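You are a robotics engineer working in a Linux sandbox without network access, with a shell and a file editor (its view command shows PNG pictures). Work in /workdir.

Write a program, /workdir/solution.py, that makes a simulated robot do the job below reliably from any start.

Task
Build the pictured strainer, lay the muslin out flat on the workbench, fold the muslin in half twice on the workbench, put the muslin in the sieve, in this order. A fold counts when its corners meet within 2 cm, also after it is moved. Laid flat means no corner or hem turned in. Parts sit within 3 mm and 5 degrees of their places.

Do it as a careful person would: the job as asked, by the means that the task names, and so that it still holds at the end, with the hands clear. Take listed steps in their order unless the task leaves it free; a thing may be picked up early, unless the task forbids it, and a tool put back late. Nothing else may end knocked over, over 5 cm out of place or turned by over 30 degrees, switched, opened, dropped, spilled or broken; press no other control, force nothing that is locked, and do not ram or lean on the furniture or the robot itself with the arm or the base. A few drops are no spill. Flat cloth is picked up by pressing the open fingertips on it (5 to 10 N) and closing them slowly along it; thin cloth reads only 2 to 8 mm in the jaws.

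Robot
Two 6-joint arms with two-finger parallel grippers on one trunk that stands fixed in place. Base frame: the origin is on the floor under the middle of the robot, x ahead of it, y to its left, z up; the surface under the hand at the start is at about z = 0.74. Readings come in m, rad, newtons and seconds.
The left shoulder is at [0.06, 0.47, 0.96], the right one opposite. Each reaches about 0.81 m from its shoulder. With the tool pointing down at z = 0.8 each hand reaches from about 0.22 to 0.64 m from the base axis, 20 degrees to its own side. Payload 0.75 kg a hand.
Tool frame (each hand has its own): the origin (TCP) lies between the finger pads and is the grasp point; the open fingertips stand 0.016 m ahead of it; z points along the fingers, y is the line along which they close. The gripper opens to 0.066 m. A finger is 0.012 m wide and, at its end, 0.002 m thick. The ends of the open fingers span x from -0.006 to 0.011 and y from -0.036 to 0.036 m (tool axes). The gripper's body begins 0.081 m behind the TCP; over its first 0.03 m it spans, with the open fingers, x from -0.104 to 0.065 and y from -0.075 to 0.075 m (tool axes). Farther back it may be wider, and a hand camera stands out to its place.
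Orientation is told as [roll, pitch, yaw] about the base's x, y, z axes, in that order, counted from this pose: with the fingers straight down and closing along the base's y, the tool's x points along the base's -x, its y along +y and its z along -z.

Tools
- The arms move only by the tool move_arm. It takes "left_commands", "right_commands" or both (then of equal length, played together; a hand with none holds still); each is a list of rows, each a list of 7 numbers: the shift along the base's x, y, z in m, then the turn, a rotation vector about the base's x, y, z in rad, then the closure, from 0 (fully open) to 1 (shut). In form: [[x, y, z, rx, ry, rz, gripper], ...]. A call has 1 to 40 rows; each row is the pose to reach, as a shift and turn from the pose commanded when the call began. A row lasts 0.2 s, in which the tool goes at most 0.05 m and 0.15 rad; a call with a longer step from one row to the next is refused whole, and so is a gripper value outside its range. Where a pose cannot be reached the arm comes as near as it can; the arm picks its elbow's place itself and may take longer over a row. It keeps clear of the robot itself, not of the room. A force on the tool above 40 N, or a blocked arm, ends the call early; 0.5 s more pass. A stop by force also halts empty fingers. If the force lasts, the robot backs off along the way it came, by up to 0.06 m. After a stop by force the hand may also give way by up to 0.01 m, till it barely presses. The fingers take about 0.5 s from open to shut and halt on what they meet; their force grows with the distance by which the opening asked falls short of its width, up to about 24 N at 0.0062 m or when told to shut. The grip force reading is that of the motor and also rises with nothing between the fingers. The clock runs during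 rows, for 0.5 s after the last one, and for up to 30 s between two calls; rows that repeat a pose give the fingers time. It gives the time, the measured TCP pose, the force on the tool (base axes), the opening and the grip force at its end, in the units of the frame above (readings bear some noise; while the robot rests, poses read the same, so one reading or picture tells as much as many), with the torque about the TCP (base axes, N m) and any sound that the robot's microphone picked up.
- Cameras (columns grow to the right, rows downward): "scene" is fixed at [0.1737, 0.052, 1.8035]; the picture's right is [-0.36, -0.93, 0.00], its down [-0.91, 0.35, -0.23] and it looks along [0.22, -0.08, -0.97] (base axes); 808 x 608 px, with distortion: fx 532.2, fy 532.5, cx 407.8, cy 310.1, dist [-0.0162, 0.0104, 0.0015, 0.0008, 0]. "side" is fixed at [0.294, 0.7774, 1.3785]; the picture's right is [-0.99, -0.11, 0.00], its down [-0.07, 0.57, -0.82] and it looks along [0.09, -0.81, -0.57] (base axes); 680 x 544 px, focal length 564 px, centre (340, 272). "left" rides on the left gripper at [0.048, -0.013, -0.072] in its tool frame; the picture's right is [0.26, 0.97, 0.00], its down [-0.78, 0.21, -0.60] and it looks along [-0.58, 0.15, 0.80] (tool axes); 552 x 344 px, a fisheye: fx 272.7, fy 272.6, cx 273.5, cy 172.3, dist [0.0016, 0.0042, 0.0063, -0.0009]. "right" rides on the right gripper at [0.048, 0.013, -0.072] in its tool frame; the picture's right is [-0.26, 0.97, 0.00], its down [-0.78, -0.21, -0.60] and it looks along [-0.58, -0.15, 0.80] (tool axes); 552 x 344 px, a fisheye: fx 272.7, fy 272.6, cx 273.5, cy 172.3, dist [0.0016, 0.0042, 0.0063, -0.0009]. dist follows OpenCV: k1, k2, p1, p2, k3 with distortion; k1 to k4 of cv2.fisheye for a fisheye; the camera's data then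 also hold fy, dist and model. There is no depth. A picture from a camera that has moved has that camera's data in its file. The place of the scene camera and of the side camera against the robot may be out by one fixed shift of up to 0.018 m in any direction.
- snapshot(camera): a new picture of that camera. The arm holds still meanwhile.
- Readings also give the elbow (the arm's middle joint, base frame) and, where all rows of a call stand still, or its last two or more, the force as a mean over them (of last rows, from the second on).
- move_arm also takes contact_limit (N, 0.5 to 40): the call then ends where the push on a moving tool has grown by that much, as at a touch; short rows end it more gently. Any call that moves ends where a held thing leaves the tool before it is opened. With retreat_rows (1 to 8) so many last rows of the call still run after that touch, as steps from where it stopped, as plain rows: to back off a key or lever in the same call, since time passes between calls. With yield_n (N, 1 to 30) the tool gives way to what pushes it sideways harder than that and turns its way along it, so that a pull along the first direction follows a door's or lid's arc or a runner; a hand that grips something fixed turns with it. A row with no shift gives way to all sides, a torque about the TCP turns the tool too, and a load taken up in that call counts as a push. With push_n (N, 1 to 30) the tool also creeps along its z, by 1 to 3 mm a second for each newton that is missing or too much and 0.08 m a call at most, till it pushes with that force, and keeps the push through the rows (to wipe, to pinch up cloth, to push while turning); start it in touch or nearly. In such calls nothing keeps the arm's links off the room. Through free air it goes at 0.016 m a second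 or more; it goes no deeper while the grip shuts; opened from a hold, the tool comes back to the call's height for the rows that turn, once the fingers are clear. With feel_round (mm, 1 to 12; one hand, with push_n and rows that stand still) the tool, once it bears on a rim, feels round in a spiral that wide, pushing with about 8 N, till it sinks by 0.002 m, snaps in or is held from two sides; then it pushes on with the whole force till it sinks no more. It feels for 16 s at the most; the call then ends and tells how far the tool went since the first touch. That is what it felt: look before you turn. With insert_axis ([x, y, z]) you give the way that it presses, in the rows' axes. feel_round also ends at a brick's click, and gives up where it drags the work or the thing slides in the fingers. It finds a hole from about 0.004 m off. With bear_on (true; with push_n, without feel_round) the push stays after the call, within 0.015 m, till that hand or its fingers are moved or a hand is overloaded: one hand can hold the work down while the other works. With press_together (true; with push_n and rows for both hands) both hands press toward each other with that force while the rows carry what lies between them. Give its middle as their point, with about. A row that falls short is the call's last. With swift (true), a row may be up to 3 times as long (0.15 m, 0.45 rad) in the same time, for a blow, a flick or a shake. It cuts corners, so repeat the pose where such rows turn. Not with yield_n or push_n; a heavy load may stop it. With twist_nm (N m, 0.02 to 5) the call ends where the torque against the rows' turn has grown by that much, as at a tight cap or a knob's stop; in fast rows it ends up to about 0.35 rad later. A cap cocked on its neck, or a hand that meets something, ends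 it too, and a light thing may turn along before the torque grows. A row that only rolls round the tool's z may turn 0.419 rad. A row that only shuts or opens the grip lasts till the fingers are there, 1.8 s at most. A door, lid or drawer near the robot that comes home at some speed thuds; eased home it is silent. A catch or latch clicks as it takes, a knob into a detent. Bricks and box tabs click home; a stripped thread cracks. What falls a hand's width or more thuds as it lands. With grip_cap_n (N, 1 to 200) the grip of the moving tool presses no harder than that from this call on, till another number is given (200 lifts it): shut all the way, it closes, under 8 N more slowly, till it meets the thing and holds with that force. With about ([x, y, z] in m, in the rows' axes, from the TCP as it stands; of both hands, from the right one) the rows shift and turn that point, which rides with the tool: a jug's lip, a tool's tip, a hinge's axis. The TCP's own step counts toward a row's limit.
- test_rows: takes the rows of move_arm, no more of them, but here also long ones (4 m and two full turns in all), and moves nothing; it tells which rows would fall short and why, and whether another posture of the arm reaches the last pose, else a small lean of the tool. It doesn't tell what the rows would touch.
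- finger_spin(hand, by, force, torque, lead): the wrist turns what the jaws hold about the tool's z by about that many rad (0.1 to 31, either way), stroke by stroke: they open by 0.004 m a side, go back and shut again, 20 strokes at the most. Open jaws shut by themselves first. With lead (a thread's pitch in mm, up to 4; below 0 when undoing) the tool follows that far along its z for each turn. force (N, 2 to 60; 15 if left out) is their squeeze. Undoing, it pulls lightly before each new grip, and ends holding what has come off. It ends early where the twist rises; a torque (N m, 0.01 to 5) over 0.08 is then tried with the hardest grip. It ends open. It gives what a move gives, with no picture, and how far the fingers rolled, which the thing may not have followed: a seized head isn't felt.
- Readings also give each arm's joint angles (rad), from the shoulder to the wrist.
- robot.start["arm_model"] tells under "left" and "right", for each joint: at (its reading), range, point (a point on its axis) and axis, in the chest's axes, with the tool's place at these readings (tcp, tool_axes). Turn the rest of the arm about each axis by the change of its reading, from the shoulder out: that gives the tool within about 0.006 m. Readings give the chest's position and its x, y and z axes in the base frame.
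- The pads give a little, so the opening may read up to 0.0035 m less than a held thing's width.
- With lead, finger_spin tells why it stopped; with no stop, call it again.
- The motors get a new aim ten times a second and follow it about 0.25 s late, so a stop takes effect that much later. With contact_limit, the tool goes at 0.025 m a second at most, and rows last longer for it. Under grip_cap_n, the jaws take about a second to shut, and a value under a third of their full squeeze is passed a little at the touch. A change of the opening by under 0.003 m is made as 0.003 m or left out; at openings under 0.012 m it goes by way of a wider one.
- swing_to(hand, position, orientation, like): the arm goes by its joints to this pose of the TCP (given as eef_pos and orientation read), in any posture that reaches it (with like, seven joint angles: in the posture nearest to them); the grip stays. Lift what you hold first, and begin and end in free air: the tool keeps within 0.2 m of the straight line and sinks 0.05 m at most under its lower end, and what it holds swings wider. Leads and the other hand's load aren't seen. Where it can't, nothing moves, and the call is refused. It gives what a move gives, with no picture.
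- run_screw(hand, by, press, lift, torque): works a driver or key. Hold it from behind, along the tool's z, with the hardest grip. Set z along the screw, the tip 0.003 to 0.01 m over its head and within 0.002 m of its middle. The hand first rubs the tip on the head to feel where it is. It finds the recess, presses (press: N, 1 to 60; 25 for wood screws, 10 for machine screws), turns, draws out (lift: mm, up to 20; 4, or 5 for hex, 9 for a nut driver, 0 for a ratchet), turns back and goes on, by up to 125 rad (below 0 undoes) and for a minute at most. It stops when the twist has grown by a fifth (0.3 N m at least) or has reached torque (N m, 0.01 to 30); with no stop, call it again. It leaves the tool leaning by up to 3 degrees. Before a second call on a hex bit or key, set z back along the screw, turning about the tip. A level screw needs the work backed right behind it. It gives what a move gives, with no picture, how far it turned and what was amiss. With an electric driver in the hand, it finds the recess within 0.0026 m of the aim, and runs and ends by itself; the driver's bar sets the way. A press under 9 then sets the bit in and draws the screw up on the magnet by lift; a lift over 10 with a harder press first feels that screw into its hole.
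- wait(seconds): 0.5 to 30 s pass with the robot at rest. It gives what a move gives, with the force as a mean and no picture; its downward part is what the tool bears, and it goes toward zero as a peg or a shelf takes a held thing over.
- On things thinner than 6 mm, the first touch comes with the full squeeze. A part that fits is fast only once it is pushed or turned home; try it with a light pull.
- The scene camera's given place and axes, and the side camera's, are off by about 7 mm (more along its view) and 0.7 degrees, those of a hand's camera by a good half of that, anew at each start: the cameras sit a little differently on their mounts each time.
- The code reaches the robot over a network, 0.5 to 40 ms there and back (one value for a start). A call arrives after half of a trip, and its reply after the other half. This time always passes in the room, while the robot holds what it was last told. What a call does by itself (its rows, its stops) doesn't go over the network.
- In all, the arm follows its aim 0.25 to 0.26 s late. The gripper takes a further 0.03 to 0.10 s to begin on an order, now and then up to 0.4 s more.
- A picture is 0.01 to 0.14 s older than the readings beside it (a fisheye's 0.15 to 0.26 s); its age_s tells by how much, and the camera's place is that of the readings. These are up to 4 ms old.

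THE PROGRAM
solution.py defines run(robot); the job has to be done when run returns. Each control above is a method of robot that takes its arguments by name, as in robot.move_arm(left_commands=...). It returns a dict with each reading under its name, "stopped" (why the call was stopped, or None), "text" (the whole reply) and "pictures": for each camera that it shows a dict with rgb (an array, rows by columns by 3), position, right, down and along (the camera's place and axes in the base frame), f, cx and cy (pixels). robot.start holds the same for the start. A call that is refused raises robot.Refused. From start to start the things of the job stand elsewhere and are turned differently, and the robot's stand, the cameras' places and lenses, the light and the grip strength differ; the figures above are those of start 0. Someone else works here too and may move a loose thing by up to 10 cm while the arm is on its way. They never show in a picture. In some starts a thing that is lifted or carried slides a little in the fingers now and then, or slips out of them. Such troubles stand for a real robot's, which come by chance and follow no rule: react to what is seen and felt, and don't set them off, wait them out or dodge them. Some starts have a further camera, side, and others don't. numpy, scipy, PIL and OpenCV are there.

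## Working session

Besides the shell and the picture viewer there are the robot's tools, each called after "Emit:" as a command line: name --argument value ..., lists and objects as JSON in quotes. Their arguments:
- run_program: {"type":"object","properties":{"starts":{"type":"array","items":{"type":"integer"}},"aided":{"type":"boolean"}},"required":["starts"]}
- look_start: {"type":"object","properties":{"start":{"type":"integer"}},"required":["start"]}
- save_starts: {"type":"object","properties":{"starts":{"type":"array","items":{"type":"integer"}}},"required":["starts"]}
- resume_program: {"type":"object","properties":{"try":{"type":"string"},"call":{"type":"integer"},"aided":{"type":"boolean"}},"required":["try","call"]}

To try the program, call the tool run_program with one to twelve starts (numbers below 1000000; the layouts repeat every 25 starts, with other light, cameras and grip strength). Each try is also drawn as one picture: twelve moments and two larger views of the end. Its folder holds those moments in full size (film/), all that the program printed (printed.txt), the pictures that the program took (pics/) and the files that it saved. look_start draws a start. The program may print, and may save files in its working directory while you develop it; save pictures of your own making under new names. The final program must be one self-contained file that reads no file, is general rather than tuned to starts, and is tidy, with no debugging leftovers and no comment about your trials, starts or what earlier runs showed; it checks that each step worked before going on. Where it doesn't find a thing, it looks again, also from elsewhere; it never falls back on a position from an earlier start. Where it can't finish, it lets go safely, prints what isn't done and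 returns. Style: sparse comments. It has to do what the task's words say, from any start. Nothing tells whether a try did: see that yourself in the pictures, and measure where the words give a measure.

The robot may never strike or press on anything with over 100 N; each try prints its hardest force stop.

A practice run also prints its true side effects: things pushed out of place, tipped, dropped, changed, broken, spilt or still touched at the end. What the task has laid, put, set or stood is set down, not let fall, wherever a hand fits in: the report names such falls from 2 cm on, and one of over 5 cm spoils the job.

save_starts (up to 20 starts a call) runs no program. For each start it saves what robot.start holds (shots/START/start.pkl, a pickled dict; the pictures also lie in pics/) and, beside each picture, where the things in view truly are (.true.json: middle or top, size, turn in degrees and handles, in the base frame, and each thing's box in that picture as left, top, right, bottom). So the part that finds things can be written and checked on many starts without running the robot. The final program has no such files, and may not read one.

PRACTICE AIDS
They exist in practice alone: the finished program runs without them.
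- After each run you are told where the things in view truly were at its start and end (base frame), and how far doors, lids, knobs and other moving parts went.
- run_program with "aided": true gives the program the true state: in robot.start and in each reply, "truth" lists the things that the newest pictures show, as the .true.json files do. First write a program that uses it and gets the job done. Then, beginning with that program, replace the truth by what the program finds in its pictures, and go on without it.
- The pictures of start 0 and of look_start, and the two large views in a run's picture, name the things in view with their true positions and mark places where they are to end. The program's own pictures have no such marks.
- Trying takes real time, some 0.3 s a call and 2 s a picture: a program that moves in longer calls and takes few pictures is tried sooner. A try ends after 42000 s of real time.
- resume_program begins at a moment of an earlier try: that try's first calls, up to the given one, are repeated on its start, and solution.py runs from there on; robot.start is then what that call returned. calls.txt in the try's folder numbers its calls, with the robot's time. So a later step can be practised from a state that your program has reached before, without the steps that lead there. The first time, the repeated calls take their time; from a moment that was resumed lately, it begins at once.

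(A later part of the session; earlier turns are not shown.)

```bash
cd /workdir && cat src/base.py src/arm.py src/reach.py
```

```text
import re

import cv2
import numpy as np
from scipy import ndimage, optimize
from scipy.spatial.transform import Rotation

BENCH = 0.74
TIP = 0.016
GAPE = 0.066
UP = np.array([0.0, 0.0, 1.0])
DOWN = np.diag([-1.0, 1.0, -1.0])


class Failure(Exception):
    pass


def unit(v):
    v = np.asarray(v, float)
    return v / np.maximum(np.linalg.norm(v, axis=-1, keepdims=True), 1e-12)


def norm(v):
    return np.linalg.norm(v, axis=-1)


def rot(v):
    return Rotation.from_rotvec(v).as_matrix()


def rotvec(R):
    return Rotation.from_matrix(R).as_rotvec()


def rotz(a):
    return rot([0.0, 0.0, a])


def wrap(a, period=2 * np.pi):
    return (a + period / 2) % period - period / 2


def heading(v):
    return np.arctan2(v[1], v[0])


def toward(a):
    return np.array([np.cos(a), np.sin(a)])


def at(xy, z):
    xy = np.asarray(xy, float)
    return np.concatenate([xy[..., :2], np.broadcast_to(z, xy.shape[:-1])[..., None]], -1)


def frame(R, p):
    T = np.eye(4)
    T[:3, :3], T[:3, 3] = R, p
    return T


def apply(T, points):
    return np.asarray(points, float) @ T[:3, :3].T + T[:3, 3]


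inv = np.linalg.inv


class View:
    """A picture with its lens and its camera's pose."""

    def __init__(self, data):
        self.rgb = np.ascontiguousarray(data['rgb'])
        self.h, self.w = self.rgb.shape[:2]
        axes = np.array([data['right'], data['down'], data['along']], float).T
        self.pose = frame(Rotation.from_matrix(axes).as_matrix(), data['position'])
        self.f = np.array([data['f'], data.get('fy', data['f'])], float)
        self.c = np.array([data['cx'], data['cy']], float)
        self.fisheye = data.get('model') == 'fisheye'
        self.dist = np.asarray(data.get('dist', np.zeros(5)), float)

    @property
    def eye(self):
        return self.pose[:3, 3]

    def _bend(self, xy):
        k1, k2, p1, p2, k3 = self.dist
        x, y = xy[..., 0], xy[..., 1]
        r2 = np.minimum(x * x + y * y, 2.0)
        g = 1 + r2 * (k1 + r2 * (k2 + r2 * k3))
        return np.stack([x * g + 2 * p1 * x * y + p2 * (r2 + 2 * x * x),
                         y * g + p1 * (r2 + 2 * y * y) + 2 * p2 * x * y], -1)

    def _gain(self, angle):
        a, k = angle * angle, self.dist
        return 1 + a * (k[0] + a * (k[1] + a * (k[2] + a * k[3])))

    def lens(self, q):
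        if self.fisheye:
            r = np.maximum(np.hypot(q[..., 0], q[..., 1]), 1e-9)
            angle = np.minimum(np.arctan2(r, q[..., 2]), 1.6)
            xy = q[..., :2] * (angle * self._gain(angle) / r)[..., None]
        else:
            xy = self._bend(q[..., :2] / np.maximum(q[..., 2:], 1e-3))
        return xy * self.f + self.c

    def project(self, points):
        return self.lens((np.asarray(points, float) - self.eye) @ self.pose[:3, :3])

    def rays(self, pixels):
        seen = (np.asarray(pixels, float) - self.c) / self.f
        if self.fisheye:
            r = np.maximum(norm(seen), 1e-9)
            angle = r
            for _ in range(6):
                angle = r / self._gain(angle)
            q = np.concatenate([seen * (np.sin(angle) / r)[..., None], np.cos(angle)[..., None]], -1)
        else:
            xy = seen
            for _ in range(6):
                xy = xy + seen - self._bend(xy)
            q = unit(at(xy, 1.0))
        return q @ self.pose[:3, :3].T

    def ground(self, pixels, z):
        d = self.rays(pixels)
        return self.eye + d * ((z - self.eye[2]) / np.minimum(d[..., 2], -1e-3))[..., None]

    def inside(self, pixels, margin=2):
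        u, v = pixels[..., 0], pixels[..., 1]
        return (u > margin) & (v > margin) & (u < self.w - 1 - margin) & (v < self.h - 1 - margin)


def sample(image, pixels, border=cv2.BORDER_REPLICATE):
    """Bilinear values of an image at a 2-d array of pixels."""
    pixels = np.asarray(pixels, np.float32)
    return cv2.remap(image, pixels, None, cv2.INTER_LINEAR, borderMode=border)


class Plan:
    """A raster over a level plane; rows run along -x and columns along -y."""

    def __init__(self, low, high, step):
        self.high, self.step = np.asarray(high, float), step
        self.shape = tuple(np.round((self.high - low) / step).astype(int))

    def world(self, cells):
        return self.high - np.asarray(cells, float)[..., ::-1] * self.step

    def cell(self, xy):
        return ((self.high - np.asarray(xy, float)[..., :2]) / self.step)[..., ::-1]

    def grid(self):
        return self.world(np.stack(np.meshgrid(np.arange(self.shape[1]), np.arange(self.shape[0])), -1))

    def draw(self, view, z, image=None):
        image = view.rgb if image is None else image
        return sample(image, view.project(at(self.grid(), z)), cv2.BORDER_CONSTANT)


HAND = 0.2
UPPER, FORE, KINK = np.hypot(0.06, 0.3), 0.3, np.arctan2(0.06, 0.3)
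LOW = np.array([-2.9, -1.7, 0.45, -2.9, -1.7, -2.9])
HIGH = np.array([2.9, 1.19, 2.95, 2.9, 2.1, 2.9])
STICTION = np.array([3.0, 18.0, 7.0, 1.0, 4.0, 3.5]) * 1e-3
STIFFNESS = np.array([60.0, 150.0, 330.0, 30.0, 60.0, 30.0])
PAD = np.array([0.0025, 0.0, 0.0])


def spin(axis, a):
    c, s = np.cos(a), np.sin(a)
    return np.array([[c, 0, s], [0, 1, 0], [-s, 0, c]] if axis == 1 else [[c, -s, 0], [s, c, 0], [0, 0, 1]])


def between(A, B, t):
    return frame(rot(t * rotvec(B[:3, :3] @ A[:3, :3].T)) @ A[:3, :3], A[:3, 3] + t * (B[:3, 3] - A[:3, 3]))


def apart(A, B):
    return norm(B[:3, 3] - A[:3, 3]), norm(rotvec(B[:3, :3] @ A[:3, :3].T))


def shifted(T, d):
    return frame(T[:3, :3], T[:3, 3] + d)


class Arm:
    """One arm's kinematics and state. Poses are those of the pads' middle, with the joints' errors taken out."""

    def __init__(self, name, start):
        self.name, self.side = name, 1 if name == 'left' else -1
        self.shoulder = np.array(start['arm_model'][name]['point'][1]) + start['chest position']
        self.errors = np.zeros(6)
        self.read(start)
        self.aim, self.synced = self.told, False
        self.bias, self.stiction, self.drag = np.array([0, 0.005, 0.002, 0, 0.001, 0]), STICTION.copy(), np.zeros(6)
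        self.grip = float(np.clip(1 - self.width / GAPE, 0, 1))
        self.mount = self.nominal = inv(self.pose) @ View(start['pictures'][name]).pose

    def read(self, reply):
        n, s = self.name, -self.side
        self.told = told = frame(Rotation.from_euler('xyz', reply[n + '_orientation']).as_matrix() @ DOWN, reply[n + '_eef_pos'])
        joints = np.array(reply[n + '_joint angles'])[[0, 1, 3, 4, 5, 6]] * [s, 1, 1, s, 1, s]
        self.q = self.ik(shifted(told, told[:3, :3] @ PAD), joints)
        if np.abs(self.q - joints).max() > 0.02:
            self.q = joints
        self.force = np.array(reply[n + '_force'])
        self.width = reply[n + '_width']

    def chain(self, q):
        """Shoulder, elbow and wrist points, and the tool's pose."""
        R = spin(2, q[0]) @ spin(1, q[1])
        elbow = self.shoulder + R @ [0.06, 0.0, 0.3]
        R = R @ spin(1, q[2])
        wrist = elbow + FORE * R[:, 2]
        R = R @ spin(2, q[3]) @ spin(1, q[4]) @ spin(2, q[5])
        return np.array([self.shoulder, elbow, wrist]), frame(R, wrist + R @ (PAD + [0, 0, HAND]))

    def fk(self, q):
        return self.chain(q)[1]

    def ik(self, T, near=None):
        near = np.zeros(6) if near is None else near
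        w = apply(T, -PAD - [0, 0, HAND]) - self.shoulder
        bend = np.arccos(np.clip((w @ w - UPPER ** 2 - FORE ** 2) / (2 * UPPER * FORE), -1, 1))
        lift = np.arctan2(np.hypot(w[0], w[1]), w[2]) - np.arctan2(FORE * np.sin(bend), UPPER + FORE * np.cos(bend))
        M = (spin(2, heading(w)) @ spin(1, lift + bend)).T @ T[:3, :3]
        pitch, roll = np.arccos(np.clip(M[2, 2], -1, 1)), np.arctan2(M[1, 2], M[0, 2])
        if abs(wrap(roll - near[3])) > np.pi / 2:
            pitch, roll = -pitch, roll + np.pi
        roll = near[3] + wrap(roll - near[3])
        twist = heading(((spin(2, roll) @ spin(1, pitch)).T @ M)[:, 0])
        return np.array([heading(w), lift - KINK, bend + KINK, roll, pitch, near[5] + wrap(twist - near[5])])

    def reaches(self, T, margin=0.0):
        q = self.ik(T) - self.errors
        return bool(np.all(q > LOW + margin) and np.all(q < HIGH - margin) and (q[4] > 0.3 or abs(np.sin(q[3]) * np.sin(q[4])) < 0.04))

    def awkward(self, R, p):
        """A cost for each of many poses: infinite out of range, and growing as the wrist straightens out of the arm's plane."""
        w = p - R @ (PAD + [0, 0, HAND]) - self.shoulder
        bend = np.arccos(np.clip((norm(w) ** 2 - UPPER ** 2 - FORE ** 2) / (2 * UPPER * FORE), -1, 1))
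        lift = np.arctan2(norm(w[:, :2]), w[:, 2]) - np.arctan2(FORE * np.sin(bend), UPPER + FORE * np.cos(bend))
        out = at(unit(w[:, :2]), 0.0)
        forearm = np.sin(lift + bend)[:, None] * out + np.cos(lift + bend)[:, None] * UP
        across = np.cross(UP, out)
        aside, under, along = (np.sum(R[:, :, 2] * axis, -1) for axis in (across, np.cross(across, forearm), forearm))
        pitch, roll = np.arccos(np.clip(along, -1, 1)), np.abs(np.arctan2(aside, under))
        fine = (lift - KINK - self.errors[1] < HIGH[1]) & (pitch < HIGH[4] - 0.1) & (((pitch > 0.38) & (roll < 1.45)) | (np.abs(aside) < 0.012))
        return np.where(fine, np.maximum(0.6 - pitch, 0) + 0.3 * np.maximum(roll - 0.8, 0), np.inf)

    @property
    def pose(self):
        return self.fk(self.q + self.errors)

    @property
    def p(self):
        return self.pose[:3, 3]

    @property
    def tip(self):
        return apply(self.pose, [0, 0, TIP])

    def sag(self, q):
        """How far the command must lead the joints against gravity."""
        joints, T = self.chain(q)
        out = np.hypot(*(np.vstack([joints, T[:3, 3]]) - self.shoulder)[:, :2].T)
        hand = 0.65 * out[2] + 0.35 * out[3]
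        return -np.array([0, 0.032 * out[1] + 0.013 * out[2] + 0.04 * hand, 0.006 * out[2] + 0.018 * hand - 0.024 * out[1], 0, 0, 0])

    def strain(self, q, force):
        """How far the command must lead the joints for the hand to push with a force."""
        torque = np.array([(self.fk(q + d) - self.fk(q))[:3, 3] @ force for d in np.eye(6) * 1e-6]) / 1e-6
        return torque / STIFFNESS

    def guess_aim(self, stuck):
        """After a stop or a row that fell short, the commanded pose can only be guessed from the joints."""
        C = self.fk(self.q + self.sag(self.q) + self.bias + stuck * self.stiction * self.drag)
        self.aim, self.synced = shifted(C, -C[:3, :3] @ PAD), False

    def commands(self, poses, forces=None):
        """What to command so that the hand passes through these poses; also the joints' last goals and directions."""
        q, drag, out = self.q, np.zeros(6), []
        lead = self.ik(shifted(self.aim, self.aim[:3, :3] @ PAD), q) - q - self.sag(q) - self.bias
        lead = np.clip(lead, -self.stiction, self.stiction)
        for k, T in enumerate(poses):
            goal = self.ik(T, q + self.errors) - self.errors
            moving = np.abs(goal - q) > 0.001
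            drag, q = np.where(moving, np.sign(goal - q), drag), np.where(moving, goal, q)
            c = q + self.sag(q) + self.bias + np.where(drag == 0, lead, self.stiction * drag)
            C = self.fk(c if forces is None else c + self.strain(q, forces[k]))
            out.append(shifted(C, -C[:3, :3] @ PAD))
        return out, q, drag

    def learn(self, start, goal, drag, gain):
        """Updates the friction model from where the joints came to rest in free air."""
        miss = gain * np.clip(goal - self.q, -0.6 * STICTION - 0.002, 0.6 * STICTION + 0.002) * (drag != 0)
        turned = (drag * self.drag < 0) * np.where(np.abs(goal - start) < 0.06, 0.5, 0.3)
        self.stiction = np.clip(self.stiction + turned * drag * miss, 0.4 * STICTION, 1.7 * STICTION)
        self.bias = np.clip(self.bias + (1 - turned) * miss, -0.01 - STICTION, 0.01 + STICTION)

    def bearing(self, p):
        return heading(np.asarray(p)[:2] - self.shoulder[:2])

    def hold(self, tip, yaw=None, lean=0.0, most=1.3):
        """Pose with the fingertips at a point and the closing line level, leaning out no more than the reach needs."""
        yaw = self.bearing(tip) if yaw is None else yaw
        out = 1.0 if abs(wrap(yaw - self.bearing(tip))) <= np.pi / 2 else -1.0
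        for a in np.arange(lean, max(most, lean) + 0.001, 0.03):
            R = spin(2, yaw) @ spin(1, -out * a) @ DOWN
            T = frame(R, tip - TIP * R[:, 2])
            if self.reaches(T):
                break
        return T

    def body(self, q):
        """Balls that cover the arm and hand: middles and radii."""
        joints, T = self.chain(q)
        t = np.linspace(0, 1, 7)[:, None]
        hand = [[0, 0, 0], [0, 0, -0.05], [0, 0, -0.1], [0, 0, -0.15], [-0.08, 0, -0.1], [0.05, 0, -0.085],
                [0, 0.055, -0.1], [0, -0.055, -0.1]]
        balls = np.vstack([joints[0] + t * (joints[1] - joints[0]), joints[1] + t * (joints[2] - joints[1]), apply(T, hand)])
        return balls, np.array([0.06] * 7 + [0.045] * 7 + [0.02, 0.04, 0.055, 0.05, 0.04, 0.025, 0.03, 0.03])

    def hides(self, eye, points, q=None):
        """Which points the arm hides from an eye."""
        balls, radii = self.body(self.q + self.errors if q is None else q)
        ray = np.asarray(points) - eye
        t = np.clip((balls - eye) @ ray.T / np.sum(ray * ray, -1), 0, 1)
        return np.any(norm(eye + t[..., None] * ray - balls[:, None]) < radii[:, None], 0)


class Rig:
    """Moves the arms and takes pictures."""

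    def __init__(self, robot):
        self.robot = robot
        self.left, self.right = self.arms = Arm('left', robot.start), Arm('right', robot.start)
        self.scene_pose, self.halted = None, False

    def other(self, arm):
        return self.left if arm is self.right else self.right

    def take(self, reply):
        for arm in self.arms:
            arm.read(reply)
        return reply

    def play(self, plans, grips=None, forces=None, gain=0.8, **options):
        """Plays one pose a row for each arm in plans; grips and forces give its closures and pushes by row."""
        grips, forces = grips or {}, forces or {}
        aims = {arm: arm.commands(poses, forces.get(arm)) for arm, poses in plans.items()}
        starts = {arm: arm.q for arm in plans}
        reply = self.send({arm: list(zip(aims[arm][0], grips.get(arm, [arm.grip] * len(plans[arm])))) for arm in plans}, **options)
        for arm, (_, goal, drag) in aims.items():
            free = gain and arm not in forces and not self.halted
            if free and arm.synced:
                arm.learn(starts[arm], goal, drag, gain)
            arm.drag = np.where(drag == 0, arm.drag, drag)
            if free and not arm.synced and np.all(drag[:3] != 0):
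                arm.guess_aim(1.0)
        return reply

    def send(self, rows, dogged=False, swift=False):
        """Commands rows of pose and closure. It goes on after a row that falls short, and when dogged after a stop too."""
        done, count, mishaps = 0, len(next(iter(rows.values()))), 0
        while done < count:
            part, owners = {arm: [(arm.aim, arm.grip)] for arm in rows}, []
            for i in range(done, count):
                steps = [apart(part[arm][-1][0], rows[arm][i][0]) for arm in rows]
                n = int(np.ceil(max(max(d / 0.049, w / 0.147, 1e-3) for d, w in steps) / (3 if swift else 1)))
                if len(owners) + n > 40:
                    break
                for arm, way in part.items():
                    way += [(between(way[-1][0], rows[arm][i][0], j / n), rows[arm][i][1]) for j in range(1, n + 1)]
                owners += [i] * n
            commands = {arm.name + '_commands': [[*map(float, (T - arm.aim)[:3, 3]), *map(float, rotvec(T[:3, :3] @ arm.aim[:3, :3].T)),
                                                  float(grip)] for T, grip in way[1:]] for arm, way in part.items()}
            reply = self.take(self.robot.move_arm(**commands, **({'swift': True} if swift else {})))
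            short = [arm for arm in rows if arm.name + ' hand out of reach' in reply['text']]
            self.halted = bool(reply['stopped'] or short)
            row = self.halted and re.search(r'row (\d+)', reply['stopped'] or reply['text'].split('out of reach')[1])
            last = min(int(row[1]), len(owners)) if row else len(owners)
            for arm, way in part.items():
                arm.aim, arm.grip = way[last]
                if reply['stopped'] or arm in short:
                    arm.guess_aim(0.0 if reply['stopped'] else 0.5)
            done, mishaps = owners[last - 1] + 1, mishaps + self.halted
            if mishaps > 8 or (reply['stopped'] and not dogged):
                break
        return reply

    def swing(self, arm, T):
        """Goes to a pose by an absolute command, so that the commanded pose is known again."""
        aim = arm.commands([T])[0][0]
        q = arm.ik(T) * [-arm.side, 1, 1, -arm.side, 1, -arm.side]
        angles = Rotation.from_matrix(aim[:3, :3] @ DOWN).as_euler('xyz')
        self.take(self.robot.swing_to(hand=arm.name, position=aim[:3, 3].tolist(), orientation=angles.tolist(),
                                      like=np.insert(q, 2, 0.0).tolist()))
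        arm.aim, arm.synced = aim, True

    def press(self, goals, newtons, rows=3):
        """Pushes straight down with hands that bear on something at about these poses."""
        forces = -UP * np.linspace(0, newtons, rows + 1)[1:, None]
        return self.play({arm: [T] * rows for arm, T in goals.items()}, forces={arm: forces for arm in goals})

    def move(self, paths, step=0.04, grip=None, rest=0, **options):
        """Leads each arm in paths through its poses; the arms pass them together and ease into the last."""
        paths = {arm: [arm.pose, *poses] for arm, poses in paths.items()}
        count = len(next(iter(paths.values())))
        spans = [max(max(d / step, w / max(0.125, 3 * step - 0.02), 1e-6) for d, w in (apart(*p[i:i + 2]) for p in paths.values()))
                 for i in range(count - 1)]
        marks = np.r_[0, np.cumsum(spans)]
        ease = [e for e in (0.5, 0.12) if e < 0.7 * marks[-1] and e * step > 0.002]
        top = marks[-1] - (ease[0] if ease else 0)
        times = [*np.linspace(0, top, int(np.ceil(top)) + 1)[1:], *(marks[-1] - np.array([*ease[1:], 0] if ease else []))]
        times += [marks[-1]] * rest
        index = np.clip(np.searchsorted(marks, times) - 1, 0, count - 2)
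        plans = {arm: [between(p[i], p[i + 1], (t - marks[i]) / spans[i]) for i, t in zip(index, times)]
                 for arm, p in paths.items()}
        return self.play(plans, None if grip is None else {arm: [grip] * len(times) for arm in plans}, **options)

    def go(self, arm, *poses, **options):
        return self.move({arm: poses}, **options)

    def ease_down(self, arm, goal):
        """Comes down to a pose so that every joint arrives turning as it would on the further way down."""
        q = arm.ik(goal, arm.q)
        turn = arm.ik(shifted(goal, -0.012 * UP), q) - q
        turn += np.where(turn < -1e-4, -0.007, 0.007)
        return self.play({arm: [arm.fk(q - turn * t) for t in (1, 1, 1, 0.8, 0.6, 0.4, 0.25, 0.13, 0.05, 0)]}, gain=0.55)

    def settle(self, goals, within=0.001, tries=3):
        """Corrects what is left between the hands and their goals."""
        for _ in range(tries):
            off = {arm: [T] for arm, T in goals.items() if apart(arm.pose, T)[0] > within or apart(arm.pose, T)[1] > 12 * within}
            if not off:
                break
            self.move(off)

    def jaws(self, widths, rows=1, **options):
        """Opens or shuts hands to these widths, evenly over so many rows."""
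        ramps = {arm: np.linspace(arm.grip, np.clip(1 - w / GAPE, 0, 1), rows + 1)[1:] for arm, w in widths.items()}
        return self.send({arm: [(arm.aim, g) for g in ramp] for arm, ramp in ramps.items()}, **options)

    def wait(self, seconds):
        return self.take(self.robot.wait(seconds=seconds))

    def look(self, arm=None):
        """A picture from a hand's camera or the scene camera, with the camera's calibrated pose."""
        name = arm.name if arm else 'scene'
        view = View(self.robot.snapshot(camera=name)['pictures'][name])
        if arm:
            view.pose = arm.pose @ arm.mount
        elif self.scene_pose is not None:
            view.pose = self.scene_pose
        return view


# The hand as boxes in the tool's frame: fingers, knuckles, rail, both camera mounts and wrist.
HAND_BOXES = np.array([[[-0.011, -0.024, -0.025], [0.011, 0.024, -0.005]], [[-0.022, -0.05, -0.081], [0.022, 0.05, -0.03]],
                       [[-0.037, -0.075, -0.115], [0.037, 0.075, -0.081]], [[0.0, -0.028, -0.1], [0.066, 0.028, -0.06]],
                       [[-0.108, -0.03, -0.14], [0.0, 0.03, -0.078]], [[-0.04, -0.045, -0.24], [0.04, 0.045, -0.115]]])
HAND_CORNERS = np.array([[box[i, 0], box[j, 1], box[k, 2]] for box in HAND_BOXES for i in (0, 1) for j in (0, 1) for k in (0, 1)])


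def tilted(yaw, tilt):
    """Orientations with the fingers turned by yaw about the vertical and then swung out by the level vector tilt."""
    yaw, tilt = np.atleast_1d(yaw), np.atleast_2d(tilt)
    return rot(at(tilt[:, ::-1] * [1, -1], 0.0)) @ rot(yaw[:, None] * UP) @ DOWN


def yaw_and_tilt(T):
    tilt = unit(T[:2, 2]) * np.arccos(np.clip(-T[2, 2], -1, 1))
    return heading(DOWN @ tilted(0.0, tilt)[0].T @ -T[:3, 0]), tilt


def tip_of(T):
    return apply(T, [0, 0, TIP])


def span_at(height):
    """How far out from the shoulder the wrist gets at a height above it."""
    steep = HIGH[1] + KINK - 0.02
    drop = UPPER * np.cos(steep) - height
    hanging = UPPER * np.sin(steep) + np.sqrt(np.maximum(FORE ** 2 - drop ** 2, 0))
    return np.where(drop > 0.04, hanging, np.sqrt(np.maximum(0.596 ** 2 - height ** 2, 0)))


def gap_to(T, points):
    local = apply(inv(T), points[norm(points - T[:3, 3]) < 0.3])[:, None]
    beyond = np.maximum(HAND_BOXES[:, 0] - local, local - HAND_BOXES[:, 1])
    return (norm(np.maximum(beyond, 0)) + np.minimum(beyond.max(-1), 0)).min(initial=1.0)


def clearance(T, points):
    """How far a hand stays from the bench, from the robot's own stand and from some points."""
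    x, _, z = apply(T, HAND_CORNERS[8:]).T
    return min(gap_to(T, points), z.min() - BENCH + 0.004, np.maximum(x - 0.172, z - 0.89).min())


def forearms_gap(arms, poses):
    lines = [np.linspace(*arm.chain(arm.ik(T))[0][1:], 9) for arm, T in zip(arms, poses)]
    return min(gap_to(poses[0], lines[1]) - 0.04, gap_to(poses[1], lines[0]) - 0.04, norm(lines[0][:, None] - lines[1]).min() - 0.08)


def hand_gaps(first, second):
    """For all pairs of two hands' poses, the widest gap that a plane between them leaves."""
    line = second[0, :3, 3] - first[0, :3, 3]
    if norm(line[:2]) > 0.4:
        return np.ones((len(first), len(second)))
    turn, rise = (a.ravel() for a in np.meshgrid(heading(line) + np.arange(-0.9, 1, 0.3), np.arange(-0.9, 1, 0.225)))
    normals = at((toward(turn) * np.cos(rise)).T, np.sin(rise))
    a, b = (np.float32((HAND_CORNERS @ T[:, :3, :3].transpose(0, 2, 1) + T[:, None, :3, 3]) @ normals.T) for T in (first, second))
    return (b.min(1)[None] - a.max(1)[:, None]).max(-1)


class Wish:
    """A place for the fingertips with the yaw and tilt that would suit best; level keeps the closing line level."""

    def __init__(self, tip, yaw, tilt, level=False, last=None, turns=(-1.2, 1.2), flip=False):
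        self.tip, self.yaw, self.tilt = tip, yaw, np.asarray(tilt, float)
        self.level, self.last, self.turns, self.flip = level, last, turns, flip


class Hands:
    """Leads the fingertips along paths, turning and leaning the hands as reach and obstacles demand."""

    def __init__(self, rig, obstacles):
        self.rig, self.obstacles = rig, obstacles

    def options(self, arm, wish):
        """Poses for a wish with their costs and shortfalls, the cheapest first."""
        bearing, tilt = arm.bearing(wish.tip), wish.tilt
        yaw = np.clip(wish.yaw, bearing - 2.75, bearing + 2.75)
        step = 0.1 if wish.level else 0.2
        yaws = yaw + step * np.arange(round(wish.turns[0] / step), round(wish.turns[1] / step) + 1)
        yaws = np.r_[yaws, [bearing] * int(yaws[0] < bearing < yaws[-1]), *[yaws + a for a in (-np.pi, np.pi) if wish.flip]]
        yaws = yaws[np.abs(yaws - bearing) < 2.8]
        if wish.level:
            yaws, leans = (g.ravel() for g in np.meshgrid(yaws, np.arange(-0.95, 0.96, 0.05)))
            tilts = toward(yaws).T * leans[:, None]
        else:
            tilts = [lean * toward(bearing + np.arange(-1.2, 1.21, 0.2)).T for lean in np.arange(0.1, 1.7, 0.1)]
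            tilts += [tilt + r * toward(np.arange(8) * np.pi / 4).T for r in (0.1, 0.25)]
            tilts = np.vstack([tilt, [0, 0], *tilts] + ([wish.last[1]] if wish.last else []))
            yaws, tilts = np.repeat(yaws, len(tilts)), np.tile(tilts, (len(yaws), 1))
        R = tilted(yaws, tilts)
        pads = wish.tip - TIP * R[:, :, 2] + 0.005 * np.abs(R[:, 2, :1]) * UP
        wrist = pads - R @ (PAD + [0, 0, HAND]) - arm.shoulder
        short = np.maximum(norm(wrist[:, :2]) - np.minimum(span_at(wrist[:, 2] - 0.035 * wish.level), span_at(wrist[:, 2]) - 0.012 * wish.level), 0)
        pads -= short[:, None] * at(unit(wrist[:, :2]), 0.0)
        cost = np.abs(wrap(yaws - yaw, np.pi)) + 0.6 * (np.abs(yaws - yaw) > np.pi / 2) + norm(tilts - tilt) + 100 * short + arm.awkward(R, pads)
        if wish.last:
            cost += 0.5 * np.abs(yaws - wish.last[0]) + 0.7 * norm(tilts - wish.last[1])
        best = np.argsort(cost)[:400]
        poses = np.tile(np.eye(4), (len(best), 1, 1))
        poses[:, :3, :3], poses[:, :3, 3] = R[best], pads[best]
        return cost[best], poses, short[best]

    def stances(self, wishes, strict=False):
        """Poses for one or both hands that keep clear of things and of each other."""
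        arms = self.rig.arms
        costs, poses, shorts = zip(*(self.options(arm, wishes[arm]) if arm in wishes else (np.zeros(1), arm.pose[None], np.zeros(1)) for arm in arms))
        gaps = hand_gaps(*poses)
        total, rooms = costs[0][:, None] + costs[1] + 200 * np.maximum(0.014 - gaps, 0), {}
        while True:
            pair = np.unravel_index(np.argmin(total), total.shape)
            chosen = [poses[0][pair[0]], poses[1][pair[1]]]
            if not np.isfinite(total[pair]):
                raise Failure('a place is out of reach')
            fresh = [k for k, arm in enumerate(arms) if arm in wishes and (arm, pair[k]) not in rooms]
            for k in fresh:
                room = rooms[arms[k], pair[k]] = clearance(chosen[k], self.obstacles)
                cost = 40 * max(0.012 - room, 0) + 300 * max(-room, 0) + 3 * (room <= 0) if arms[k].reaches(chosen[k]) else np.inf
                (total.T if k else total)[pair[k]] += cost
            if not fresh:
                if pair in rooms or len(rooms) > 900:
                    break
                rooms[pair] = forearms_gap(arms, chosen)
                total[pair] += 200 * max(0.012 - rooms[pair], 0)
        self.cost = total[pair]
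        self.why = gaps[pair], [(shorts[k][pair[k]], rooms.get((arm, pair[k]))) for k, arm in enumerate(arms)]
        if strict and (gaps[pair] < 0.007 or any(shorts[k][pair[k]] > 0.003 or rooms.get((arm, pair[k]), 1) < 0.001 for k, arm in enumerate(arms))):
            raise Failure('a place is out of reach')
        return {arm: T for arm, T in zip(arms, chosen) if arm in wishes}

    def route(self, routes, starts=None):
        """Each route lists places for the fingertips and ends in a pose; gives poses in which the hands turn evenly on the way."""
        starts = starts or {arm: arm.pose for arm in routes}
        places = {arm: np.array([tip_of(starts[arm]), *way, tip_of(T)]) for arm, (way, T) in routes.items()}
        marks = np.r_[0, np.cumsum(np.max([norm(np.diff(p, axis=0)) for p in places.values()], 0) + 1e-6)]
        times = np.concatenate([np.linspace(a, b, int(np.ceil((b - a) / 0.04)) + 1)[1:] for a, b in zip(marks, marks[1:])])[:-1]

        def attitude(arm, T):
            yaw, tilt = yaw_and_tilt(T)
            return np.r_[arm.bearing(T[:3, 3]) + wrap(yaw - arm.bearing(T[:3, 3])), tilt]

        ends = {arm: (attitude(arm, starts[arm]), attitude(arm, T)) for arm, (_, T) in routes.items()}
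        paths = {arm: [starts[arm]] for arm in routes}
        for t in times:
            share, wishes = np.clip(1.4 * t / marks[-1] - 0.15, 0, 1), {}
            for arm, (first, final) in ends.items():
                now, last = first + share * (final - first), attitude(arm, paths[arm][-1])
                tip = np.array([np.interp(t, marks, c) for c in places[arm].T])
                wishes[arm] = Wish(tip, now[0], now[1:], last=(last[0], last[1:]))
            for arm, T in self.stances(wishes).items():
                paths[arm].append(T)
        return {arm: [*path[1:], routes[arm][1]] for arm, path in paths.items()}

    def travel(self, routes, step=0.04, **options):
        return self.rig.move(self.route(routes), step, **options)
```

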